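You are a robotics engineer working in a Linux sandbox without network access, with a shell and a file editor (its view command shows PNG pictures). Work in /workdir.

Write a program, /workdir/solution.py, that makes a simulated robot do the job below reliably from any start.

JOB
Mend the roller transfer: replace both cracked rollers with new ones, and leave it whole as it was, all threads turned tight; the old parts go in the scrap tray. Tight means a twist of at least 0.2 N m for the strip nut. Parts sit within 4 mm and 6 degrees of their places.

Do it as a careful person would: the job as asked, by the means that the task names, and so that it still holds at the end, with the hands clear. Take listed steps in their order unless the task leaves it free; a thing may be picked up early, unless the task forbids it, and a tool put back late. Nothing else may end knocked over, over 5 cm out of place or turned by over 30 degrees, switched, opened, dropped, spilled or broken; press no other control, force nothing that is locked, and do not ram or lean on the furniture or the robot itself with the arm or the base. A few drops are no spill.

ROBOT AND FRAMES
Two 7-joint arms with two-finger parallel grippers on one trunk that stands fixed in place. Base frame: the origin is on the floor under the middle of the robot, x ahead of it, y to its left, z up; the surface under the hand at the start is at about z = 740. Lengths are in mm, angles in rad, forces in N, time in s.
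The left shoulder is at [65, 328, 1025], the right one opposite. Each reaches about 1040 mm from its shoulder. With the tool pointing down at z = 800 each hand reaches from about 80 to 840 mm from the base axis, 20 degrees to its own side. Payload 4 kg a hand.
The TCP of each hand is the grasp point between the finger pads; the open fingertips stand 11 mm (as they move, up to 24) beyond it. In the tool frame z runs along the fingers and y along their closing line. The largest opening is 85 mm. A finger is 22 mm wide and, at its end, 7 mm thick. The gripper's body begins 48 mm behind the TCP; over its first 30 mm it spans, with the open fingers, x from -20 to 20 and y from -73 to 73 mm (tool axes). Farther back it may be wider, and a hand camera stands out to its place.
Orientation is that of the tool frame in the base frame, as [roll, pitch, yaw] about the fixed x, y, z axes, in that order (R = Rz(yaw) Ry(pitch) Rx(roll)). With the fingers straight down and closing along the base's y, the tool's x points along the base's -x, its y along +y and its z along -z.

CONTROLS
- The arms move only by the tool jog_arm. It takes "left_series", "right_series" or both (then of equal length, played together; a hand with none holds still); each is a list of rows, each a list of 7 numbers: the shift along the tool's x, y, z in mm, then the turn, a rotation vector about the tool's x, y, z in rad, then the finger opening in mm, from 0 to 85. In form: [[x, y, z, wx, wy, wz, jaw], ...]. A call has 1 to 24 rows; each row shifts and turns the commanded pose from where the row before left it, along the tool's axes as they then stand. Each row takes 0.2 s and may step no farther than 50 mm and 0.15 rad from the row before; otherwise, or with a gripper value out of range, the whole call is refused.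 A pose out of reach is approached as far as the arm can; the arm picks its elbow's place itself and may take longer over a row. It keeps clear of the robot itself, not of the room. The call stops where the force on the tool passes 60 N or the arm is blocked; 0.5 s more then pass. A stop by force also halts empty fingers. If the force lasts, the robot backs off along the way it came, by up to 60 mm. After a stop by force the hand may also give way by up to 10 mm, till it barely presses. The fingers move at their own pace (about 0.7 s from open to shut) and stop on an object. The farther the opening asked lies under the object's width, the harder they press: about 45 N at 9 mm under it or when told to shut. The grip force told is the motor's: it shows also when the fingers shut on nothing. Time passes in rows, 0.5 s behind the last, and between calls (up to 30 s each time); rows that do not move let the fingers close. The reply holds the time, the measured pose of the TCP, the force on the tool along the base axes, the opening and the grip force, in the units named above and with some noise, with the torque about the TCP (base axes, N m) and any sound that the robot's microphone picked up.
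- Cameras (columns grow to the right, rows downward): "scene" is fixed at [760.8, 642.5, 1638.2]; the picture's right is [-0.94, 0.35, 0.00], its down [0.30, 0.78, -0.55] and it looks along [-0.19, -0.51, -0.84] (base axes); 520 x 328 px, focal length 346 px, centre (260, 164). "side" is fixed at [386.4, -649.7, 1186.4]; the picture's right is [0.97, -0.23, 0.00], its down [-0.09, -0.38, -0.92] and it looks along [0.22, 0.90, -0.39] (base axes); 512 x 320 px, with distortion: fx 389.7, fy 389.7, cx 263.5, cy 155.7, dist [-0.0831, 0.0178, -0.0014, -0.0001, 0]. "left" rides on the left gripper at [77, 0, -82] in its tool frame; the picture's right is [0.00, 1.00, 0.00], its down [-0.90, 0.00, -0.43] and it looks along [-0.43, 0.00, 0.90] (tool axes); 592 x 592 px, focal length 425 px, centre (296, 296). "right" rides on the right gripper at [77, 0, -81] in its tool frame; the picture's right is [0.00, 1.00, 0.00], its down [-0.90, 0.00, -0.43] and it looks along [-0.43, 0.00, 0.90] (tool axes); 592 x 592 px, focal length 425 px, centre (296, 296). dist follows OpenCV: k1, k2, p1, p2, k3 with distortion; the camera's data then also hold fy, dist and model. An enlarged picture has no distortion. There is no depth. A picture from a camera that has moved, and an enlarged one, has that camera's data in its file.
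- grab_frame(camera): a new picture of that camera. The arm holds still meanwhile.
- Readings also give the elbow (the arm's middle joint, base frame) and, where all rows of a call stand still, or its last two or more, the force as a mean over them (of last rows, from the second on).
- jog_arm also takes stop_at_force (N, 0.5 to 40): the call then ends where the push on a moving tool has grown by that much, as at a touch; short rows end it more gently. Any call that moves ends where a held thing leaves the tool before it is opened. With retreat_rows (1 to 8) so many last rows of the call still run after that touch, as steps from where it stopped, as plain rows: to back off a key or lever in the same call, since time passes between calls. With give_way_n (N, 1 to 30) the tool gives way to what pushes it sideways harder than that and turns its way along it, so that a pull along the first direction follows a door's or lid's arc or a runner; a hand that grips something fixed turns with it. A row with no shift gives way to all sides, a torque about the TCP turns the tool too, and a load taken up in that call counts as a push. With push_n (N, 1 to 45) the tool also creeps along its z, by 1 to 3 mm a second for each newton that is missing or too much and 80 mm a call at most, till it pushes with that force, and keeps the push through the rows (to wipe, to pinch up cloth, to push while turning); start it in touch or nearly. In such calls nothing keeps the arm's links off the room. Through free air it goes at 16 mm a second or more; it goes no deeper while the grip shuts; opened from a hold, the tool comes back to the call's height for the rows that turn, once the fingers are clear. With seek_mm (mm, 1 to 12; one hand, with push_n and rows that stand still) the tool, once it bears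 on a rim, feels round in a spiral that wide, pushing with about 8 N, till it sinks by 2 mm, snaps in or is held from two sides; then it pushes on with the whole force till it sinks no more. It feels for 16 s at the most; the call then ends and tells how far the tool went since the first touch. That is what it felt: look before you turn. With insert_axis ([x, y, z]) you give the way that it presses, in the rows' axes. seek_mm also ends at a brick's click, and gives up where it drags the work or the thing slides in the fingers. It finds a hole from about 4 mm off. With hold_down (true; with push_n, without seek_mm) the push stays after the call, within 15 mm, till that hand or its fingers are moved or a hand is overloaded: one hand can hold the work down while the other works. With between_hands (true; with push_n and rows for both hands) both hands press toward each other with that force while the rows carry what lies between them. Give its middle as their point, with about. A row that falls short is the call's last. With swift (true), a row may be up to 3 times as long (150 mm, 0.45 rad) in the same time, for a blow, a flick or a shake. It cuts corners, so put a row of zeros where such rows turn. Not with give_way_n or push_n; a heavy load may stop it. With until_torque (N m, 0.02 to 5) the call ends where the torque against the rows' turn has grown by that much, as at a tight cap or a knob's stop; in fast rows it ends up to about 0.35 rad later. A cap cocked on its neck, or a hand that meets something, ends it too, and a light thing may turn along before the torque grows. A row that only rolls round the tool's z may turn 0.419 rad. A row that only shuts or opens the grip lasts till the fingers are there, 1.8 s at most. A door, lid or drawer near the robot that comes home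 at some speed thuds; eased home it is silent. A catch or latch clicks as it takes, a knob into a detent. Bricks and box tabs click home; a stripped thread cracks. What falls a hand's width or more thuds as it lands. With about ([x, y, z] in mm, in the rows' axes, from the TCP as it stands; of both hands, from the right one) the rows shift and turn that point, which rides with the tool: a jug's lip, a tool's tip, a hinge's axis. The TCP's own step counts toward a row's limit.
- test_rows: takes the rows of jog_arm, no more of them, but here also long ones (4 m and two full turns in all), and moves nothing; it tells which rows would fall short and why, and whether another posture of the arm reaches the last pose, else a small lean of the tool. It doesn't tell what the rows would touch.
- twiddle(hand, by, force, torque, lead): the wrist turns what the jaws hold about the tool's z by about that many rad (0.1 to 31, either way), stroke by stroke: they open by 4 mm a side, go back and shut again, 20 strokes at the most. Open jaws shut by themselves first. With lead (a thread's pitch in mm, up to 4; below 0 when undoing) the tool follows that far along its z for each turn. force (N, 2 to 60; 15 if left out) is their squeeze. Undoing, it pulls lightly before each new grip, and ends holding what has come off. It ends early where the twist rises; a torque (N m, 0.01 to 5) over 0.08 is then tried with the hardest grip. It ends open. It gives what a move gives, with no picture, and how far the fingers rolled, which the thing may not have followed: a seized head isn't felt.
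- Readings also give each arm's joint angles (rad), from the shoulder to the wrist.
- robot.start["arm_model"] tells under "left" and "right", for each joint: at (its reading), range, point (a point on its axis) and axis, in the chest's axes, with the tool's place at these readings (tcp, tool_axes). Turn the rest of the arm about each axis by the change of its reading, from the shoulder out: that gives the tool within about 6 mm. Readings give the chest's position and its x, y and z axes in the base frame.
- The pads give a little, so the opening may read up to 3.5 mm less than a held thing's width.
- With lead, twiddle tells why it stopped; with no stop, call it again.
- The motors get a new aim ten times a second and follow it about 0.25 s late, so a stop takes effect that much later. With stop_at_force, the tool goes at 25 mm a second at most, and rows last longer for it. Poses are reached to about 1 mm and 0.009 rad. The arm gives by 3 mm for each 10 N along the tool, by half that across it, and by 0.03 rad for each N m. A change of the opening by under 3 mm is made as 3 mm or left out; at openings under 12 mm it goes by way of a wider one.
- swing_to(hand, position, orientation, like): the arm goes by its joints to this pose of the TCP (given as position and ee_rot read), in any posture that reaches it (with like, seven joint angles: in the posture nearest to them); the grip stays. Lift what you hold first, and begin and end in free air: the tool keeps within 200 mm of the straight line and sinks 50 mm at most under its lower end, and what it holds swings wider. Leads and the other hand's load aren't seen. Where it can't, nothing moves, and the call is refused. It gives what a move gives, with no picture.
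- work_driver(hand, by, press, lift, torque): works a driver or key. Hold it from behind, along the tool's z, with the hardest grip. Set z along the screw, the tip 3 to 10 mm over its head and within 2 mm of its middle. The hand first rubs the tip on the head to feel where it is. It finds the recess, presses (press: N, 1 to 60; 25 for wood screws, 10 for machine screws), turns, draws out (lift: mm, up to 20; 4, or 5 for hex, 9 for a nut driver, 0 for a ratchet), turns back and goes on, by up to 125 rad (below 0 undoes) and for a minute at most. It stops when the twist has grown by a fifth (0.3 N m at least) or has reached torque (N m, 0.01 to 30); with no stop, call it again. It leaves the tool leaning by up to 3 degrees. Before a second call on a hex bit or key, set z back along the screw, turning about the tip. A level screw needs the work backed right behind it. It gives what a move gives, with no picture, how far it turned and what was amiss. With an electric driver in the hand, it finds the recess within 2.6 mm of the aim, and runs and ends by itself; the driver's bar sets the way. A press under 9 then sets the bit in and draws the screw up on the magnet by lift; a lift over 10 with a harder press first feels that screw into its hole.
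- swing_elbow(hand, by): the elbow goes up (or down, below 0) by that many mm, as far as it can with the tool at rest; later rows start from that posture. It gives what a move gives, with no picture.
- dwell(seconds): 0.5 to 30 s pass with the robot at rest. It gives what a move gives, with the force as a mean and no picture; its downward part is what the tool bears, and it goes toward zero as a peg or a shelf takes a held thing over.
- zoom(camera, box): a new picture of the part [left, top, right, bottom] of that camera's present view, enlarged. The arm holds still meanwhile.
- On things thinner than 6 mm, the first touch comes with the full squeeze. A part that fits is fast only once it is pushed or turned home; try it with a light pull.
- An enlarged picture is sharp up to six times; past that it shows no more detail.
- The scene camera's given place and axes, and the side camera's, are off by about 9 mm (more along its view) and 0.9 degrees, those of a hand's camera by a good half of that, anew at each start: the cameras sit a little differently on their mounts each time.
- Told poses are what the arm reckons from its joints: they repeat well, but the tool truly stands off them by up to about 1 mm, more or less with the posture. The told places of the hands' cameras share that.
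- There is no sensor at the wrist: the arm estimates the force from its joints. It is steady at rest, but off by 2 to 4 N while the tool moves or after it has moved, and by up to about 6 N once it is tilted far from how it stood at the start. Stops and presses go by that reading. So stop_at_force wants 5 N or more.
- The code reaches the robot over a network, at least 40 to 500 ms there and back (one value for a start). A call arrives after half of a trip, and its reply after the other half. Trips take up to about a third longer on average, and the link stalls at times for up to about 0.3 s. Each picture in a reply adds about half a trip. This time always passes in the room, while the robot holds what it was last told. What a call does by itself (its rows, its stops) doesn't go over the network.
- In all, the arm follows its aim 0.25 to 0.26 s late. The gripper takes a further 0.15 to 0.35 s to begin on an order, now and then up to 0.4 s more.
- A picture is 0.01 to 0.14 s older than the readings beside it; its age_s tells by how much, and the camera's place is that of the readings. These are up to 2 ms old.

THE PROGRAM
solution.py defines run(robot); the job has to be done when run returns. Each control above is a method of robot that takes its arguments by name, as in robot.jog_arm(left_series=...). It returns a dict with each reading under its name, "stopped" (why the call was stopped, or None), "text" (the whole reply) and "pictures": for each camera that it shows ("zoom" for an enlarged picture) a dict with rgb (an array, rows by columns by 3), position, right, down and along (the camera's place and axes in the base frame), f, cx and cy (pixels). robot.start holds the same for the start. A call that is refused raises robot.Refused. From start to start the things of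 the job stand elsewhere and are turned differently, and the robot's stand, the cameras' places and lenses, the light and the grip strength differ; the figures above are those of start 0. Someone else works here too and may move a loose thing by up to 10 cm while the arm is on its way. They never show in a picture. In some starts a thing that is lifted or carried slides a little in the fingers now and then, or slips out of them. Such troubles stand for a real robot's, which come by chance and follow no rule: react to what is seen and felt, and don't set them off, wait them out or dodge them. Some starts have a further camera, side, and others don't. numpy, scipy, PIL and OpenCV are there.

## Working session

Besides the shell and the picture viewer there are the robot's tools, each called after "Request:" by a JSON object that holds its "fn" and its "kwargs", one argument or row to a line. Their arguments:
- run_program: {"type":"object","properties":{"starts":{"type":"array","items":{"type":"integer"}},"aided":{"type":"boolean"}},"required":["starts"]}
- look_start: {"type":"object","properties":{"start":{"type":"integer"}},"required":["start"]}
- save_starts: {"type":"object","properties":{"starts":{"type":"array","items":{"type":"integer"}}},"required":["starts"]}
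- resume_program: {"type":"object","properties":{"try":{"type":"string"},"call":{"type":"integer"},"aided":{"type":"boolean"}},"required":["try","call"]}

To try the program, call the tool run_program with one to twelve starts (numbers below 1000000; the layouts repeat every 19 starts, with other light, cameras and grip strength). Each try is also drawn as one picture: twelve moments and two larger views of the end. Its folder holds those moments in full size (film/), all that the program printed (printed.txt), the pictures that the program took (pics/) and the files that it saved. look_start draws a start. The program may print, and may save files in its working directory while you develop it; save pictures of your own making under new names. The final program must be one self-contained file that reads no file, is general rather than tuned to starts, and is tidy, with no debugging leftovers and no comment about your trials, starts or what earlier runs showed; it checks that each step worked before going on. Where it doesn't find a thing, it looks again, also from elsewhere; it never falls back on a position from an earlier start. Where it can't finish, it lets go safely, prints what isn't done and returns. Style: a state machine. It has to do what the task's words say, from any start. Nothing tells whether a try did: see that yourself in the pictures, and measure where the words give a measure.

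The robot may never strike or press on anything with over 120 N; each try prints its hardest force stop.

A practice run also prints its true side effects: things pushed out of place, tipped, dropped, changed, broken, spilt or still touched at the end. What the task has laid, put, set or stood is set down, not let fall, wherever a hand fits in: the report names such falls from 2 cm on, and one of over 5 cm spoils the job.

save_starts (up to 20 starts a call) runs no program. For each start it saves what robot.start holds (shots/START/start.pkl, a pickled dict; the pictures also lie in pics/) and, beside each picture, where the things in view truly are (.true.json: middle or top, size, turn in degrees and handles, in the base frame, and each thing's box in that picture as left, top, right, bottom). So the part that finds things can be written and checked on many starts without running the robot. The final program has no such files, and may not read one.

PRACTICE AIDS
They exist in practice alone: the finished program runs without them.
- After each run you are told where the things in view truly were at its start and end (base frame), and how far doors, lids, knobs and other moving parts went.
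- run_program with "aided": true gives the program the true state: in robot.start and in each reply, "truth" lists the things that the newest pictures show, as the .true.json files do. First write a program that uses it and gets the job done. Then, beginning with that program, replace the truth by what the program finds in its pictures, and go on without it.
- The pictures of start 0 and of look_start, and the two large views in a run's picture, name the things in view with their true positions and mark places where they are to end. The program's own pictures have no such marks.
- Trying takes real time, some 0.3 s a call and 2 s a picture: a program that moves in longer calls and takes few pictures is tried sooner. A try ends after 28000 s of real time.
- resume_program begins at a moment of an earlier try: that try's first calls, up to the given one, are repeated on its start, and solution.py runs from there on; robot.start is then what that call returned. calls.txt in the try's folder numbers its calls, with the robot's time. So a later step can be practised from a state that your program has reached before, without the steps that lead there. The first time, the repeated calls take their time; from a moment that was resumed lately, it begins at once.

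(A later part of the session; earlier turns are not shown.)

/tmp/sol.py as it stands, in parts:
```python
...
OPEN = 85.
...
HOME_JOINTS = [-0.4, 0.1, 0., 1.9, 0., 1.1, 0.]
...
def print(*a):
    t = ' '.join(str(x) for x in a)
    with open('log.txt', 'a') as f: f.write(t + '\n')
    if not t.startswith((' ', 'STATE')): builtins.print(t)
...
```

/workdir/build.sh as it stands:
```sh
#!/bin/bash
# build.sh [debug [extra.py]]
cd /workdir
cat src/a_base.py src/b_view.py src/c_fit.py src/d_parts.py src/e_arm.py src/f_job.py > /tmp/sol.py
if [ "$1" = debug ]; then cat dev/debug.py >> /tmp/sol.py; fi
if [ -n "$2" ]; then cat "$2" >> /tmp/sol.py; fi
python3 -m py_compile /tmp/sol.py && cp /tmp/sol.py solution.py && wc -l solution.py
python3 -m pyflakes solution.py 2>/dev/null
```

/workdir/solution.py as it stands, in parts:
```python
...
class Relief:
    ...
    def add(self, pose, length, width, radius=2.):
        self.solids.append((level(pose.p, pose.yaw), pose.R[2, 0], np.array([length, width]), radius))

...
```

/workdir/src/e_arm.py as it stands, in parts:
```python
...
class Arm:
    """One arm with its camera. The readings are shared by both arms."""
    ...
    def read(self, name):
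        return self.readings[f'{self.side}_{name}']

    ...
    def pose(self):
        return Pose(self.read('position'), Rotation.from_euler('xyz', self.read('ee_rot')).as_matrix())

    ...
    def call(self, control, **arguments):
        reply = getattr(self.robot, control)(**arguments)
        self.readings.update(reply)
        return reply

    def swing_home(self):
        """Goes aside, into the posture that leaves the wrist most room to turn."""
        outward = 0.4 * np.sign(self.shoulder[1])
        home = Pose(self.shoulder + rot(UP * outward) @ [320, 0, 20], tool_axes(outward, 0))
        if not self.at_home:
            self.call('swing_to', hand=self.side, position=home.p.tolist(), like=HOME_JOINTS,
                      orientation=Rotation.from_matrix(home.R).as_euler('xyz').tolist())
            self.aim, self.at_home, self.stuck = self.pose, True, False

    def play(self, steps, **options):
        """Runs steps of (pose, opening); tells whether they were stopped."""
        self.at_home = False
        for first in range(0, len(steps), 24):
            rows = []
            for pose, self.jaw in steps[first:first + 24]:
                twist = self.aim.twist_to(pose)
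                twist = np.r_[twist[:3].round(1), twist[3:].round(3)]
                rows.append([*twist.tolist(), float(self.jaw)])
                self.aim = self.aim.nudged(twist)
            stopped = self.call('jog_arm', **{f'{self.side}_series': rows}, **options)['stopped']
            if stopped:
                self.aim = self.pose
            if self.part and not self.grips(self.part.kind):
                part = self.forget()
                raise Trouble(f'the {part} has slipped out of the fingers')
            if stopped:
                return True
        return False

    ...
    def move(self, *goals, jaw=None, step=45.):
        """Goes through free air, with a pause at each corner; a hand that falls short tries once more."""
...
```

Request:
{"fn": "run_program", "kwargs": {
  "starts": [1,3,5,8,9,12,13,17],
  "aided": true
}}

```text
start 1: the program ran to its end; ended at 1002 s after 468 calls; force stops 0; side effects: none; picture: runs/026_start1/film.png
truly, at the start (base frame, mm): white roller middle [620.0, 60.0, 777.0], turned -90.0 degrees; white roller middle [650.0, -313.0, 765.0], turned -90.0 degrees; white roller middle [620.0, -28.0, 777.0], turned -90.0 degrees; white roller middle [620.0, -72.0, 777.0], turned -90.0 degrees; white roller middle [650.0, -366.0, 765.0], turned -90.0 degrees; white roller middle [620.0, -160.0, 777.0], turned -90.0 degrees; guide strip middle [551.0, -50.0, 792.0], turned -90.0 degrees; guide strip middle [689.0, -50.0, 792.0], turned -90.0 degrees; strip nut middle [551.0, -50.0, 805.0], turned -90.0 degrees; strip nut middle [689.0, -50.0, 805.0], turned -90.0 degrees; cracked roller middle [620.0, 16.0, 777.0], turned -90.0 degrees; cracked roller middle [620.0, -116.0, 777.0],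 turned -90.0 degrees; scrap tray top [597.0, 259.0, 744.0], turned -67.0 degrees; scrap tray middle [597.0, 259.0, 760.0], turned -67.0 degrees
truly, at the end (base frame, mm): white roller middle [620.0, 60.0, 777.0], turned -90.0 degrees; white roller middle [619.0, -115.0, 777.0], turned -90.0 degrees; white roller middle [620.0, -27.0, 777.0], turned -90.0 degrees; white roller middle [620.0, -72.0, 777.0], turned -90.0 degrees; white roller middle [619.0, 17.0, 777.0], turned -90.0 degrees; white roller middle [620.0, -160.0, 777.0], turned -90.0 degrees; guide strip middle [551.0, -49.0, 792.0], turned -90.0 degrees; guide strip middle [689.0, -49.0, 792.0], turned -90.0 degrees; strip nut middle [551.0, -50.0, 805.0], turned -31.0 degrees; strip nut middle [689.0, -50.0, 805.0], turned -127.0 degrees; cracked roller middle [607.0, 237.0, 757.0], turned -67.0 degrees; cracked roller middle [590.0, 281.0, 757.0], turned -67.0 degrees; scrap tray top [598.0, 259.0, 744.0], turned -67.0 degrees; scrap tray middle [598.0, 259.0, 760.0], turned -67.0 degrees
chaos {'strip': (0.75, 2)} 2600
chaos drops strip (x +69, y +0) at [-65. -13. 129.]
insert: the strip (x +69, y +0) has slipped out of the fingers
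chaos drops strip (x +69, y +0) at [ 67. -13. 130.]
insert: the strip (x +69, y +0) has slipped out of the fingers
The transfer is mended.

start 3: the program ran to its end; ended at 1169 s after 607 calls; force stops 0; side effects: none; picture: runs/026_start3/film.png
truly, at the start (base frame, mm): white roller middle [670.0, 110.0, 777.0], turned -90.0 degrees; white roller middle [700.0, -264.0, 765.0], turned -90.0 degrees; white roller middle [670.0, 22.0, 777.0], turned -90.0 degrees; white roller middle [670.0, -22.0, 777.0], turned -90.0 degrees; white roller middle [700.0, -316.0, 765.0], turned -90.0 degrees; white roller middle [670.0, -110.0, 777.0], turned -90.0 degrees; guide strip middle [601.0, 0.0, 792.0], turned -90.0 degrees; guide strip middle [739.0, 0.0, 792.0], turned -90.0 degrees; strip nut middle [601.0, 0.0, 805.0], turned -90.0 degrees; strip nut middle [739.0, 0.0, 805.0], turned -90.0 degrees; cracked roller middle [670.0, 66.0, 777.0], turned -90.0 degrees; cracked roller middle [670.0, -66.0, 777.0], turned -90.0 degrees; scrap tray top [640.0, 337.0, 744.0], turned -101.0 degrees; scrap tray middle [640.0, 337.0, 760.0], turned -101.0 degrees
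truly, at the end (base frame, mm): white roller middle [670.0, 110.0, 777.0], turned -90.0 degrees; white roller middle [669.0, -66.0, 777.0], turned -90.0 degrees; white roller middle [670.0, 22.0, 777.0], turned -90.0 degrees; white roller middle [669.0, -22.0, 777.0], turned -90.0 degrees; white roller middle [669.0, 66.0, 777.0], turned -90.0 degrees; white roller middle [670.0, -110.0, 777.0], turned -90.0 degrees; guide strip middle [601.0, -1.0, 792.0], turned -90.0 degrees; guide strip middle [739.0, 0.0, 792.0], turned -90.0 degrees; strip nut middle [601.0, 0.0, 805.0], turned -32.0 degrees; strip nut middle [739.0, 0.0, 805.0], turned -127.0 degrees; cracked roller middle [634.0, 314.0, 757.0], turned -101.0 degrees; cracked roller middle [646.0, 360.0, 757.0], turned -101.0 degrees; scrap tray top [640.0, 337.0, 744.0], turned -101.0 degrees; scrap tray middle [640.0, 337.0, 760.0], turned -101.0 degrees
chaos {'strip': (0.75, 2)} 2600
park: the nut (x -69, y +0) has slipped out of the fingers
chaos drops strip (x +69, y +0) at [-144.  -20.   70.]
park: the strip (x +69, y +0) has slipped out of the fingers
chaos drops strip (x +69, y +0) at [ 68. -20. 128.]
insert: the strip (x +69, y +0) has slipped out of the fingers
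The transfer is mended.

start 5: the program ran to its end; ended at 1129 s after 492 calls; force stops 0; side effects: none; picture: runs/026_start5/film.png
truly, at the start (base frame, mm): white roller middle [620.0, 110.0, 777.0], turned -90.0 degrees; white roller middle [650.0, -264.0, 765.0], turned -90.0 degrees; white roller middle [620.0, 22.0, 777.0], turned -90.0 degrees; white roller middle [620.0, -22.0, 777.0], turned -90.0 degrees; white roller middle [650.0, -316.0, 765.0], turned -90.0 degrees; white roller middle [620.0, -110.0, 777.0], turned -90.0 degrees; guide strip middle [551.0, 0.0, 792.0], turned -90.0 degrees; guide strip middle [689.0, 0.0, 792.0], turned -90.0 degrees; strip nut middle [551.0, 0.0, 805.0], turned -90.0 degrees; strip nut middle [689.0, 0.0, 805.0], turned -90.0 degrees; cracked roller middle [620.0, 66.0, 777.0], turned -90.0 degrees; cracked roller middle [620.0, -66.0, 777.0], turned -90.0 degrees; scrap tray top [535.0, 281.0, 744.0], turned -55.0 degrees; scrap tray middle [535.0, 281.0, 760.0], turned -55.0 degrees
truly, at the end (base frame, mm): white roller middle [620.0, 110.0, 777.0], turned -90.0 degrees; white roller middle [619.0, -66.0, 777.0], turned -90.0 degrees; white roller middle [620.0, 22.0, 777.0], turned -90.0 degrees; white roller middle [620.0, -22.0, 777.0], turned -90.0 degrees; white roller middle [619.0, 66.0, 777.0], turned -90.0 degrees; white roller middle [620.0, -110.0, 777.0], turned -90.0 degrees; guide strip middle [551.0, 0.0, 792.0], turned -90.0 degrees; guide strip middle [689.0, 0.0, 792.0], turned -90.0 degrees; strip nut middle [551.0, 0.0, 805.0], turned 128.0 degrees; strip nut middle [689.0, 0.0, 805.0], turned -12.0 degrees; cracked roller middle [549.0, 262.0, 757.0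], turned -55.0 degrees; cracked roller middle [522.0, 301.0, 757.0], turned -54.0 degrees; scrap tray top [535.0, 281.0, 744.0], turned -54.0 degrees; scrap tray middle [535.0, 281.0, 760.0], turned -54.0 degrees; leaflet middle [934.0, 126.0, 873.0], turned -93.0 degrees
chaos {'strip': (0.75, 2)} 2600
chaos drops strip (x -69, y +0) at [-99.  12. 129.]
insert: the strip (x -69, y +0) has slipped out of the fingers
chaos drops strip (x -69, y +0) at [-69.  13. 122.]
insert: the strip (x -69, y +0) has slipped out of the fingers
finish: it found no way there; nothing moved
The transfer is mended.

start 8: the program ran to its end; ended at 1123 s after 506 calls; force stops 0; side effects: none; picture: runs/026_start8/film.png
truly, at the start (base frame, mm): white roller middle [570.0, 160.0, 777.0], turned -90.0 degrees; white roller middle [600.0, -214.0, 765.0], turned -90.0 degrees; white roller middle [570.0, 72.0, 777.0], turned -90.0 degrees; white roller middle [570.0, 28.0, 777.0], turned -90.0 degrees; white roller middle [600.0, -266.0, 765.0], turned -90.0 degrees; white roller middle [570.0, -60.0, 777.0], turned -90.0 degrees; guide strip middle [501.0, 50.0, 792.0], turned -90.0 degrees; guide strip middle [639.0, 50.0, 792.0], turned -90.0 degrees; strip nut middle [501.0, 50.0, 805.0], turned -90.0 degrees; strip nut middle [639.0, 50.0, 805.0], turned -90.0 degrees; cracked roller middle [570.0, 116.0, 777.0], turned -90.0 degrees; cracked roller middle [570.0, -16.0, 777.0], turned -90.0 degrees; scrap tray top [478.0, 300.0, 744.0], turned -79.0 degrees; scrap tray middle [478.0, 300.0, 760.0], turned -79.0 degrees; leaflet middle [854.0, 2.0, 873.0], turned -106.0 degrees
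truly, at the end (base frame, mm): white roller middle [570.0, 160.0, 777.0], turned -90.0 degrees; white roller middle [569.0, -16.0, 777.0], turned -90.0 degrees; white roller middle [570.0, 72.0, 777.0], turned -90.0 degrees; white roller middle [570.0, 28.0, 777.0], turned -90.0 degrees; white roller middle [570.0, 116.0, 777.0], turned -90.0 degrees; white roller middle [570.0, -60.0, 777.0], turned -90.0 degrees; guide strip middle [501.0, 50.0, 792.0], turned -90.0 degrees; guide strip middle [639.0, 50.0, 792.0], turned -90.0 degrees; strip nut middle [501.0, 50.0, 805.0], turned 131.0 degrees; strip nut middle [639.0, 50.0, 805.0], turned 48.0 degrees; cracked roller middle [482.0, 278.0, 757.0], turned -79.0 degrees; cracked roller middle [474.0, 325.0, 757.0], turned -79.0 degrees; scrap tray top [478.0, 300.0, 744.0], turned -79.0 degrees; scrap tray middle [478.0, 300.0, 760.0], turned -79.0 degrees
chaos {'strip': (0.75, 2)} 2600
chaos drops strip (x +69, y +0) at [ 15.  13. 129.]
park: the strip (x +69, y +0) has slipped out of the fingers
chaos drops strip (x +69, y +0) at [ 69.  13. 122.]
take_out: the strip (x +69, y +0) has slipped out of the fingers
chaos drops strip (x -69, y +0) at [-70.  13. 129.]
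insert: the strip (x -69, y +0) has slipped out of the fingers
chaos drops strip (x -69, y +0) at [-118.   80.  134.]
lay_right: the strip (x -69, y +0) has slipped out of the fingers
The transfer is mended.

start 9: the program ran to its end; ended at 1114 s after 469 calls; force stops 0; side effects: none; picture: runs/026_start9/film.png
truly, at the start (base frame, mm): white roller middle [570.0, 260.0, 777.0], turned -90.0 degrees; white roller middle [600.0, -113.0, 765.0], turned -90.0 degrees; white roller middle [570.0, 172.0, 777.0], turned -90.0 degrees; white roller middle [570.0, 128.0, 777.0], turned -90.0 degrees; white roller middle [600.0, -166.0, 765.0], turned -90.0 degrees; white roller middle [570.0, 40.0, 777.0], turned -90.0 degrees; guide strip middle [501.0, 150.0, 792.0], turned -90.0 degrees; guide strip middle [639.0, 150.0, 792.0], turned -90.0 degrees; strip nut middle [501.0, 150.0, 805.0], turned -90.0 degrees; strip nut middle [639.0, 150.0, 805.0], turned -90.0 degrees; cracked roller middle [570.0, 216.0, 777.0], turned -90.0 degrees; cracked roller middle [570.0, 84.0, 777.0], turned -90.0 degrees; scrap tray top [570.0, 470.0, 744.0], turned -71.0 degrees; scrap tray middle [570.0, 470.0, 760.0], turned -71.0 degrees
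truly, at the end (base frame, mm): white roller middle [570.0, 261.0, 777.0], turned -90.0 degrees; white roller middle [570.0, 84.0, 777.0], turned -90.0 degrees; white roller middle [570.0, 172.0, 777.0], turned -90.0 degrees; white roller middle [570.0, 128.0, 777.0], turned -90.0 degrees; white roller middle [571.0, 216.0, 777.0], turned -90.0 degrees; white roller middle [570.0, 41.0, 777.0], turned -90.0 degrees; guide strip middle [501.0, 150.0, 792.0], turned -90.0 degrees; guide strip middle [639.0, 150.0, 792.0], turned -90.0 degrees; strip nut middle [501.0, 150.0, 805.0], turned -125.0 degrees; strip nut middle [639.0, 150.0, 805.0], turned -112.0 degrees; cracked roller middle [578.0, 448.0, 757.0], turned -71.0 degrees; cracked roller middle [560.0, 495.0, 757.0], turned -71.0 degrees; scrap tray top [570.0, 470.0, 744.0], turned -71.0 degrees; scrap tray middle [570.0, 470.0, 760.0], turned -71.0 degrees
chaos {'strip': (0.75, 2)} 2600
park: the nut (x +69, y +0) has slipped out of the fingers
chaos drops strip (x -69, y +0) at [-143.   13.  129.]
park: the strip (x -69, y +0) has slipped out of the fingers
chaos drops strip (x +69, y +0) at [-148.   12.   52.]
park: the strip (x +69, y +0) has slipped out of the fingers
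chaos drops strip (x +69, y +0) at [ 69.  12. 130.]
insert: the strip (x +69, y +0) has slipped out of the fingers
The transfer is mended.

start 12: the program ran to its end; ended at 1226 s after 476 calls; force stops 0; side effects: none; picture: runs/026_start12/film.png
truly, at the start (base frame, mm): white roller middle [620.0, 60.0, 777.0], turned -90.0 degrees; white roller middle [650.0, -313.0, 765.0], turned -90.0 degrees; white roller middle [620.0, -28.0, 777.0], turned -90.0 degrees; white roller middle [620.0, -72.0, 777.0], turned -90.0 degrees; white roller middle [650.0, -366.0, 765.0], turned -90.0 degrees; white roller middle [620.0, -160.0, 777.0], turned -90.0 degrees; guide strip middle [551.0, -50.0, 792.0], turned -90.0 degrees; guide strip middle [689.0, -50.0, 792.0], turned -90.0 degrees; strip nut middle [551.0, -50.0, 805.0], turned -90.0 degrees; strip nut middle [689.0, -50.0, 805.0], turned -90.0 degrees; cracked roller middle [620.0, 16.0, 777.0], turned -90.0 degrees; cracked roller middle [620.0, -116.0, 777.0], turned -90.0 degrees; scrap tray top [557.0, 268.0, 744.0], turned -121.0 degrees; scrap tray middle [557.0, 268.0, 760.0], turned -121.0 degrees
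truly, at the end (base frame, mm): white roller middle [620.0, 61.0, 777.0], turned -90.0 degrees; white roller middle [620.0, -116.0, 777.0], turned -90.0 degrees; white roller middle [620.0, -28.0, 777.0], turned -90.0 degrees; white roller middle [620.0, -72.0, 777.0], turned -90.0 degrees; white roller middle [620.0, 16.0, 777.0], turned -90.0 degrees; white roller middle [620.0, -160.0, 777.0], turned -90.0 degrees; guide strip middle [551.0, -49.0, 792.0], turned -90.0 degrees; guide strip middle [690.0, -49.0, 792.0], turned -90.0 degrees; strip nut middle [551.0, -50.0, 805.0], turned -31.0 degrees; strip nut middle [689.0, -50.0, 805.0], turned 145.0 degrees; cracked roller middle [545.0, 248.0, 757.0], turned -121.0 degrees; cracked roller middle [571.0, 288.0, 757.0], turned -121.0 degrees; scrap tray top [557.0, 268.0, 744.0], turned -121.0 degrees; scrap tray middle [557.0, 268.0, 760.0], turned -121.0 degrees
chaos {'strip': (0.75, 2)} 2600
chaos drops strip (x +69, y +0) at [-39. -13. 128.]
park: the strip (x +69, y +0) has slipped out of the fingers
chaos drops strip (x +69, y +0) at [-75.  -2. 156.]
park: the strip (x +69, y +0) has slipped out of the fingers
chaos drops strip (x -69, y +0) at [-69. -13. 127.]
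insert: the strip (x -69, y +0) has slipped out of the fingers
The transfer is mended.

start 13: the program ran to its end; ended at 1082 s after 478 calls; force stops 0; side effects: none; picture: runs/026_start13/film.png
truly, at the start (base frame, mm): white roller middle [570.0, 160.0, 777.0], turned -90.0 degrees; white roller middle [600.0, -214.0, 765.0], turned -90.0 degrees; white roller middle [570.0, 72.0, 777.0], turned -90.0 degrees; white roller middle [570.0, 28.0, 777.0], turned -90.0 degrees; white roller middle [600.0, -266.0, 765.0], turned -90.0 degrees; white roller middle [570.0, -60.0, 777.0], turned -90.0 degrees; guide strip middle [501.0, 50.0, 792.0], turned -90.0 degrees; guide strip middle [639.0, 50.0, 792.0], turned -90.0 degrees; strip nut middle [501.0, 50.0, 805.0], turned -90.0 degrees; strip nut middle [639.0, 50.0, 805.0], turned -90.0 degrees; cracked roller middle [570.0, 116.0, 777.0], turned -90.0 degrees; cracked roller middle [570.0, -16.0, 777.0], turned -90.0 degrees; scrap tray top [641.0, 362.0, 744.0], turned -71.0 degrees; scrap tray middle [641.0, 362.0, 760.0], turned -71.0 degrees
truly, at the end (base frame, mm): white roller middle [570.0, 160.0, 777.0], turned -90.0 degrees; white roller middle [569.0, -16.0, 777.0], turned -90.0 degrees; white roller middle [570.0, 72.0, 777.0], turned -90.0 degrees; white roller middle [570.0, 28.0, 777.0], turned -90.0 degrees; white roller middle [569.0, 116.0, 777.0], turned -90.0 degrees; white roller middle [570.0, -60.0, 777.0], turned -90.0 degrees; guide strip middle [501.0, 50.0, 792.0], turned -90.0 degrees; guide strip middle [640.0, 49.0, 792.0], turned -90.0 degrees; strip nut middle [501.0, 50.0, 805.0], turned 135.0 degrees; strip nut middle [639.0, 50.0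, 805.0], turned 51.0 degrees; cracked roller middle [647.0, 340.0, 757.0], turned -71.0 degrees; cracked roller middle [633.0, 386.0, 757.0], turned -71.0 degrees; scrap tray top [641.0, 362.0, 744.0], turned -71.0 degrees; scrap tray middle [641.0, 362.0, 760.0], turned -71.0 degrees
chaos {'strip': (0.75, 2)} 2600
chaos drops strip (x -69, y +0) at [-187.   15.  129.]
park: the strip (x -69, y +0) has slipped out of the fingers
chaos drops strip (x +69, y +0) at [-136.   15.   47.]
park: the strip (x +69, y +0) has slipped out of the fingers
chaos drops strip (x +69, y +0) at [  9.  14. 129.]
insert: the strip (x +69, y +0) has slipped out of the fingers
The transfer is mended.

start 17: the program ran to its end; ended at 1137 s after 485 calls; force stops 0; side effects: none; picture: runs/026_start17/film.png
truly, at the start (base frame, mm): white roller middle [570.0, 60.0, 777.0], turned -90.0 degrees; white roller middle [600.0, -313.0, 765.0], turned -90.0 degrees; white roller middle [570.0, -28.0, 777.0], turned -90.0 degrees; white roller middle [570.0, -72.0, 777.0], turned -90.0 degrees; white roller middle [600.0, -366.0, 765.0], turned -90.0 degrees; white roller middle [570.0, -160.0, 777.0], turned -90.0 degrees; guide strip middle [501.0, -50.0, 792.0], turned -90.0 degrees; guide strip middle [639.0, -50.0, 792.0], turned -90.0 degrees; strip nut middle [501.0, -50.0, 805.0], turned -90.0 degrees; strip nut middle [639.0, -50.0, 805.0], turned -90.0 degrees; cracked roller middle [570.0, 16.0, 777.0], turned -90.0 degrees; cracked roller middle [570.0, -116.0, 777.0], turned -90.0 degrees; scrap tray top [521.0, 293.0, 744.0], turned -64.0 degrees; scrap tray middle [521.0, 293.0, 760.0], turned -64.0 degrees
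truly, at the end (base frame, mm): white roller middle [570.0, 60.0, 777.0], turned -90.0 degrees; white roller middle [569.0, -115.0, 777.0], turned -90.0 degrees; white roller middle [570.0, -27.0, 777.0], turned -90.0 degrees; white roller middle [570.0, -71.0, 777.0], turned -90.0 degrees; white roller middle [570.0, 16.0, 777.0], turned -90.0 degrees; white roller middle [570.0, -160.0, 777.0], turned -90.0 degrees; guide strip middle [500.0, -50.0, 792.0], turned -90.0 degrees; guide strip middle [640.0, -49.0, 792.0], turned -90.0 degrees; strip nut middle [501.0, -50.0, 805.0], turned -169.0 degrees; strip nut middle [639.0, -50.0, 805.0], turned -123.0 degrees; cracked roller middle [533.0, 271.0, 757.0], turned -64.0 degrees; cracked roller middle [511.0, 317.0, 757.0], turned -64.0 degrees; scrap tray top [521.0, 293.0, 744.0], turned -64.0 degrees; scrap tray middle [521.0, 293.0, 760.0], turned -64.0 degrees
chaos {'strip': (0.75, 2)} 2600
chaos drops strip (x +69, y +0) at [-117.  -13.  129.]
park: the strip (x +69, y +0) has slipped out of the fingers
chaos drops strip (x +69, y +0) at [ 69. -13. 127.]
insert: the strip (x +69, y +0) has slipped out of the fingers
insert: the nut (x -69, y +0) has slipped out of the fingers
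lay_right: the nut (x -69, y +0) has slipped out of the fingers
The transfer is mended.
```

```bash
cd /workdir; tail -n 32 runs/026_start5/log.txt | cut -c1-250; echo; grep -l 'found no way' runs/*/log.txt runs/*/printed.txt 2>/dev/null; grep -h 'REFUSED' runs/*/log.txt | sort | uniq -c
```

```text
      #470 t1108 l jog_a n1  p[551.0, 0.7, 825.3] F[3.2, 0.3, 0.3] M[0.06, 0.24, -0.21] w24.8/51.5 q 1.1 1.2 1.4 1.3 -1.2 1.5 -1.5 
      #471 t1109 l jog_a n1  p[551.0, 0.2, 825.1] F[2.5, 0.6, 0.6] M[0.02, -0.04, -0.33] w24.5/52.1 q 1.1 1.2 1.4 1.3 -1.2 1.5 -1.5 
      #472 t1110 l jog_a n1  p[551.0, 0.3, 825.1] F[2.8, -0.6, 0.2] M[0.07, 0.2, -0.06] w24.1/51.4 q 1.1 1.2 1.4 1.3 -1.2 1.5 -1.4 
      #473 t1111 l jog_a n1  p[551.0, 0.3, 825.1] F[3.2, 1.2, 1.6] M[-0.14, 0.15, 0.05] w24.1/52.1 q 1.1 1.2 1.4 1.3 -1.2 1.5 -1.4 
      #474 t1112 l jog_a n1  p[551.0, 0.3, 825.1] F[2.5, 0.0, 2.2] M[0.07, 0.16, 0.0] w24.1/52.1 q 1.1 1.2 1.4 1.3 -1.2 1.5 -1.3 
      #475 t1113 l jog_a n1  p[551.0, 0.3, 825.1] F[2.4, -1.1, 0.9] M[0.24, 0.0, 0.09] w24.1/51.7 q 1.1 1.2 1.4 1.3 -1.2 1.5 -1.3 
      #476 t1114 l jog_a n1  p[551.1, 0.3, 825.1] F[3.5, -3.0, -0.4] M[0.32, 0.11, 0.15] w24.1/51.4 q 1.1 1.2 1.4 1.3 -1.2 1.5 -1.2 
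      #477 t1115 l jog_a n1  p[551.0, 0.3, 825.1] F[3.9, -2.3, 1.7] M[0.21, -0.01, 0.23] w24.1/52.1 q 1.1 1.2 1.4 1.3 -1.2 1.5 -1.2 
      #478 t1116 l jog_a n1  p[551.1, 0.3, 825.1] F[3.0, -0.9, 0.6] M[0.02, -0.03, 0.19] w24.1/51.9 q 1.1 1.2 1.4 1.3 -1.2 1.5 -1.1 
      #479 t1117 l jog_a n1  p[551.1, 0.3, 825.1] F[3.8, -0.3, 0.7] M[0.15, 0.32, 0.17] w24.5/51.7 q 1.1 1.2 1.4 1.3 -1.2 1.5 -1.1 
      #480 t1118 l jog_a n1  p[551.1, 0.3, 825.0] F[2.8, -0.8, 1.3] M[0.07, -0.01, 0.45] w24.5/52.0 q 1.1 1.2 1.3 1.3 -1.2 1.5 -1.1 
      #481 t1118 l jog_a n1  p[551.1, 0.3, 825.0] F[2.9, -1.7, 0.4] M[0.41, 0.23, 0.39] w24.5/51.6 q 1.1 1.2 1.4 1.3 -1.2 1.5 -1.0 
      #482 t1119 l jog_a n1  p[551.1, 0.2, 825.0] F[3.2, -1.1, -0.1] M[0.25, 0.28, 0.45] w24.5/52.0 q 1.1 1.2 1.3 1.3 -1.2 1.5 -1.0 
      #483 t1120 l jog_a n1  p[551.1, 0.2, 825.0] F[2.5, -1.0, -2.0] M[0.2, 0.13, 0.62] w24.5/51.9 q 1.1 1.2 1.3 1.3 -1.1 1.5 -0.9 
      #484 t1121 l jog_a n1  p[551.0, 0.1, 825.0] F[4.5, -1.8, 1.8] M[0.29, 0.24, 0.4] w24.8/51.5 q 1.1 1.2 1.3 1.3 -1.1 1.5 -0.9 
    TIGHT True 0.4 24.8
      #485 t1123 l jog_a n1  p[550.9, 0.0, 824.9] F[0.4, -0.2, 1.6] M[0.16, 0.18, -0.12] w37.4/0.0 q 1.1 1.2 1.3 1.3 -1.1 1.5 -0.9 
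      #486 t1124 l jog_a n1  p[550.5, -0.2, 855.1] F[-0.2, -1.3, -0.3] M[0.09, 0.01, -0.17] w37.4/0.1 q 1.1 1.1 1.3 1.2 -1.1 1.5 -0.9 
STATE check_nut nut (x -69, y +0) #486 t1124 wall 1794
      #487 t1126 l jog_a n9  p[543.6, 0.3, 956.8] F[-1.4, 0.3, 0.2] M[0.0, -0.07, -0.26] w85.3/0.1 q 1.4 0.9 1.4 1.5 -0.9 1.2 0.0 
    v084 #488 l close nut f425 at [543.49  -0.14 957.03]
    v085 #489 l close nut f2566 at [543.37  -0.42 956.75]
      fit 1 nut_model [551.35   0.07 805.18] up [ 0.   -0.01  1.  ] yaw -7 0.97
    SEEN nut (x -69, y +0) [551.35   0.07 805.18] tilt 1 err [0.35 0.07 0.18] yaw 128.0 tilt 0
STATE inspect  #489 t1126 wall 1801
      #490 t1128 l jog_a n2  p[572.8, 1.6, 1007.0] F[-0.8, -2.0, -0.1] M[0.28, 0.09, -0.09] w85.3/0.0 q 1.3 0.9 1.4 1.3 -0.9 1.3 -0.0 
    v086 #491 l overview f425 at [ 572.8     1.86 1006.38]
STATE finish  #491 t1128 wall 1803
STATE back_off  #491 t1128 wall 1803
   REFUSED swing_to it found no way there; nothing moved
finish: it found no way there; nothing moved
The transfer is mended.

runs/026_start5/log.txt
runs/026_start5/printed.txt
      1    REFUSED swing_to it found no way there; nothing moved
```

View /workdir/runs/026_start5/film.png

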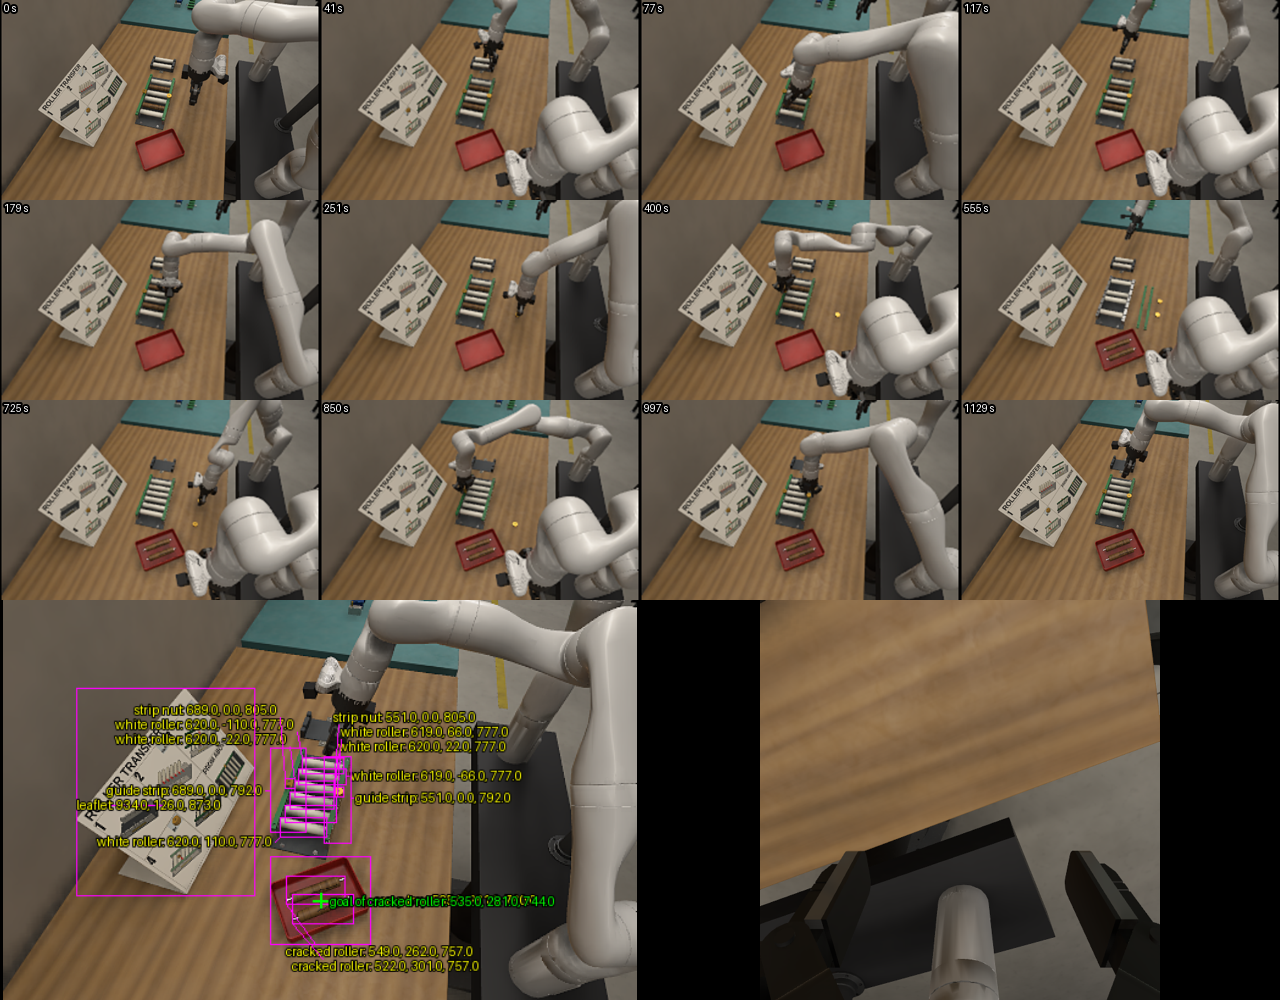

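```bash
cd /workdir; python3 - <<'E'
p='src/e_arm.py'; s=open(p).read()
old=s[s.index("        if not self.at_home:\n            self.call('swing_to'"):s.index("    def play(self")]
new='''        if self.at_home:
            return
        try:
            self.call('swing_to', hand=self.side, position=home.p.tolist(), like=HOME_JOINTS,
                      orientation=Rotation.from_matrix(home.R).as_euler('xyz').tolist())
        except self.robot.Refused:
            self.move(home)   # a straight line gets the hand aside, too
        self.aim, self.at_home, self.stuck = self.pose, True, False

'''
s=s.replace(old,new); open(p,'w').write(s)
E
sed -n 84,100p src/e_arm.py; tail -4 runs/026_start5/calls.txt
cat > /tmp/probe.py <<'E'
def run(robot):
    print(sorted(k for k in robot.start if k != 'pictures'))
    start = dict(robot.start)
    arm = Arm.__new__(Arm)
    arm.robot, arm.side, arm.readings = robot, 'left', start
    arm.shoulder = np.array([65., 328., 1025.])
    arm.readings.update(robot.dwell(seconds=0.5))
    arm.aim, arm.jaw, arm.at_home, arm.stuck, arm.part = arm.pose, OPEN, False, False, None
    print(arm.pose.p, arm.read('joint angles'))
    arm.swing_home()
    print(arm.pose.p, arm.read('joint angles'), arm.cramped, arm.at_home)
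    arm.at_home = False
    arm.swing_home()
    print(arm.pose.p, arm.read('joint angles'), arm.cramped, arm.at_home)
E
./build.sh x /tmp/probe.py
```

```text
    def call(self, control, **arguments):
        reply = getattr(self.robot, control)(**arguments)
        self.readings.update(reply)
        return reply

    def swing_home(self):
        """Goes aside, into the posture that leaves the wrist most room to turn."""
        outward = 0.4 * np.sign(self.shoulder[1])
        home = Pose(self.shoulder + rot(UP * outward) @ [320, 0, 20], tool_axes(outward, 0))
        if self.at_home:
            return
        try:
            self.call('swing_to', hand=self.side, position=home.p.tolist(), like=HOME_JOINTS,
                      orientation=Rotation.from_matrix(home.R).as_euler('xyz').tolist())
        except self.robot.Refused:
            self.move(home)   # a straight line gets the hand aside, too
        self.aim, self.at_home, self.stuck = self.pose, True, False
488 1126.4 s grab_frame
489 1126.7 s zoom
490 1128.0 s jog_arm
491 1128.2 s grab_frame
1790 solution.py
```

Request:
{"fn": "resume_program", "kwargs": {
  "try": "026_start5",
  "call": 491,
  "aided": true
}}

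```text
start 5: the program ran to its end; ended at 1136 s after 3 calls; force stops 0; side effects: none; picture: runs/027_start5/film.png
truly, at the start (base frame, mm): white roller middle [620.0, 110.0, 777.0], turned -90.0 degrees; white roller middle [650.0, -264.0, 765.0], turned -90.0 degrees; white roller middle [620.0, 22.0, 777.0], turned -90.0 degrees; white roller middle [620.0, -22.0, 777.0], turned -90.0 degrees; white roller middle [650.0, -316.0, 765.0], turned -90.0 degrees; white roller middle [620.0, -110.0, 777.0], turned -90.0 degrees; guide strip middle [551.0, 0.0, 792.0], turned -90.0 degrees; guide strip middle [689.0, 0.0, 792.0], turned -90.0 degrees; strip nut middle [551.0, 0.0, 805.0], turned -90.0 degrees; strip nut middle [689.0, 0.0, 805.0], turned -90.0 degrees; cracked roller middle [620.0, 66.0, 777.0], turned -90.0 degrees; cracked roller middle [620.0, -66.0, 777.0], turned -90.0 degrees; scrap tray top [535.0, 281.0, 744.0], turned -55.0 degrees; scrap tray middle [535.0, 281.0, 760.0], turned -55.0 degrees
truly, at the end (base frame, mm): white roller middle [620.0, 110.0, 777.0], turned -90.0 degrees; white roller middle [619.0, -66.0, 777.0], turned -90.0 degrees; white roller middle [620.0, 22.0, 777.0], turned -90.0 degrees; white roller middle [620.0, -22.0, 777.0], turned -90.0 degrees; white roller middle [619.0, 66.0, 777.0], turned -90.0 degrees; white roller middle [620.0, -110.0, 777.0], turned -90.0 degrees; guide strip middle [551.0, 0.0, 792.0], turned -90.0 degrees; guide strip middle [689.0, 0.0, 792.0], turned -90.0 degrees; strip nut middle [551.0, 0.0, 805.0], turned 128.0 degrees; strip nut middle [689.0, 0.0, 805.0], turned -12.0 degrees; cracked roller middle [549.0, 262.0, 757.0], turned -55.0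 degrees; cracked roller middle [522.0, 301.0, 757.0], turned -54.0 degrees; scrap tray top [535.0, 281.0, 744.0], turned -54.0 degrees; scrap tray middle [535.0, 281.0, 760.0], turned -54.0 degrees
['arm_model', 'chest axes', 'chest position', 'left_ee_rot', 'left_elbow', 'left_finger_force', 'left_ft_force', 'left_joint angles', 'left_moment', 'left_position', 'left_width', 'right_ee_rot', 'right_elbow', 'right_finger_force', 'right_ft_force', 'right_joint angles', 'right_moment', 'right_position', 'right_width', 'stopped', 'taken', 'text', 'time', 'truth']
[ 572.4    1.8 1006.3] [1.272, 0.892, 1.415, 1.271, -0.871, 1.342, -0.042]
[ 359.3  452.3 1045.4] [-0.323, 0.051, 0.073, 1.81, -0.003, 1.281, -0.002] False True
[ 359.5  452.4 1045.1] [-0.321, 0.052, 0.073, 1.81, -0.003, 1.283, -0.002] False True
```

```bash
cd /workdir; cat > /tmp/probe.py <<'E'
class Once:
    def __init__(s, robot): s.r, s.Refused, s.n = robot, robot.Refused, 0
    def __getattr__(s, name): return getattr(s.r, name)
    def swing_to(s, **k):
        s.n += 1
        if s.n == 1: raise s.Refused('forced')
        return s.r.swing_to(**k)
def run(robot):
    start = dict(robot.start)
    arm = Arm.__new__(Arm)
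    arm.robot, arm.side, arm.readings = Once(robot), 'left', start
    arm.shoulder = np.array([65., 328., 1025.])
    arm.aim, arm.jaw, arm.at_home, arm.stuck, arm.part = arm.pose, OPEN, False, False, None
    print(arm.pose.p, arm.read('joint angles'))
    arm.swing_home()
    print(arm.pose.p, arm.read('joint angles'), arm.cramped, arm.at_home, arm.read('elbow'))
    arm.at_home = False
    arm.swing_home()
    print(arm.pose.p, arm.read('joint angles'), arm.cramped, arm.at_home)
E
./build.sh x /tmp/probe.py
```

```text
1795 solution.py
```

Request:
{"fn": "resume_program", "kwargs": {
  "try": "026_start5",
  "call": 491,
  "aided": true
}}

```text
start 5: the program ran to its end; ended at 1137 s after 2 calls; force stops 0; side effects: none; picture: runs/028_start5/film.png
truly, at the start (base frame, mm): white roller middle [620.0, 110.0, 777.0], turned -90.0 degrees; white roller middle [650.0, -264.0, 765.0], turned -90.0 degrees; white roller middle [620.0, 22.0, 777.0], turned -90.0 degrees; white roller middle [620.0, -22.0, 777.0], turned -90.0 degrees; white roller middle [650.0, -316.0, 765.0], turned -90.0 degrees; white roller middle [620.0, -110.0, 777.0], turned -90.0 degrees; guide strip middle [551.0, 0.0, 792.0], turned -90.0 degrees; guide strip middle [689.0, 0.0, 792.0], turned -90.0 degrees; strip nut middle [551.0, 0.0, 805.0], turned -90.0 degrees; strip nut middle [689.0, 0.0, 805.0], turned -90.0 degrees; cracked roller middle [620.0, 66.0, 777.0], turned -90.0 degrees; cracked roller middle [620.0, -66.0, 777.0], turned -90.0 degrees; scrap tray top [535.0, 281.0, 744.0], turned -55.0 degrees; scrap tray middle [535.0, 281.0, 760.0], turned -55.0 degrees
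truly, at the end (base frame, mm): white roller middle [620.0, 110.0, 777.0], turned -90.0 degrees; white roller middle [619.0, -66.0, 777.0], turned -90.0 degrees; white roller middle [620.0, 22.0, 777.0], turned -90.0 degrees; white roller middle [620.0, -22.0, 777.0], turned -90.0 degrees; white roller middle [619.0, 66.0, 777.0], turned -90.0 degrees; white roller middle [620.0, -110.0, 777.0], turned -90.0 degrees; guide strip middle [551.0, 0.0, 792.0], turned -90.0 degrees; guide strip middle [689.0, 0.0, 792.0], turned -90.0 degrees; strip nut middle [551.0, 0.0, 805.0], turned 128.0 degrees; strip nut middle [689.0, 0.0, 805.0], turned -12.0 degrees; cracked roller middle [549.0, 262.0, 757.0], turned -55.0 degrees; cracked roller middle [522.0, 301.0, 757.0], turned -54.0 degrees; scrap tray top [535.0, 281.0, 744.0], turned -54.0 degrees; scrap tray middle [535.0, 281.0, 760.0], turned -54.0 degrees
[ 572.8    1.8 1006.3] [1.272, 0.892, 1.415, 1.269, -0.869, 1.344, -0.042]
[ 360.4  452.2 1046.1] [0.932, 0.344, 1.73, 1.836, -0.347, 1.374, 0.482] True True [157.9, 219.1, 1418.9]
[ 360.2  452.2 1044.9] [-0.22, 0.054, 0.182, 1.81, -0.012, 1.281, 0.007] False True
```

```bash
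cd /workdir; ./build.sh; cp solution.py /tmp/final_029.py; rm -rf src_029; cp -r src src_029; md5sum solution.py; awk 'length>110' solution.py | wc -l; grep -nE 'open\(|truth|pickle|import os|DBG|debug|start [0-9]|trial|\.json' solution.py; grep -n 'print(' solution.py
python3 - <<'E'
import ast,re,builtins
src=open('/workdir/solution.py').read(); t=ast.parse(src)
defs=set()
for n in ast.walk(t):
    if isinstance(n,(ast.FunctionDef,ast.ClassDef)): defs.add(n.name)
for n in t.body:
    if isinstance(n,ast.Assign):
        for x in ast.walk(n):
            if isinstance(x,ast.Name) and isinstance(x.ctx,ast.Store): defs.add(x.id)
    if isinstance(n,(ast.Import,ast.ImportFrom)):
        for a in n.names: defs.add(a.asname or a.name)
print('used once:',[d for d in sorted(defs) if len(re.findall(r'\b'+d+r'\b',src))<2])
stores={x.id for x in ast.walk(t) if isinstance(x,ast.Name) and isinstance(x.ctx,ast.Store)}|{a.arg for x in ast.walk(t) if isinstance(x,ast.arguments) for a in x.args+x.kwonlyargs+[b for b in (x.vararg,x.kwarg) if b]}|{h.name for h in ast.walk(t) if isinstance(h,ast.ExceptHandler)}
print('undefined:',{x.id for x in ast.walk(t) if isinstance(x,ast.Name)}-stores-defs-set(dir(builtins)))
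E
```

```text
1776 solution.py
f7b077d4d493ca27e77f885176f2d3dd  solution.py
0
1065:                print(f'{state.__name__}: {trouble}')
1081:            print(f'finish: {trouble}')
1085:            print('Not done: no roller has been replaced.')
1087:            print('Not done: ' + ', '.join(undone) + '.' if undone else 'The transfer is mended.')
used once: ['__matmul__', '__str__']
undefined: set()
```

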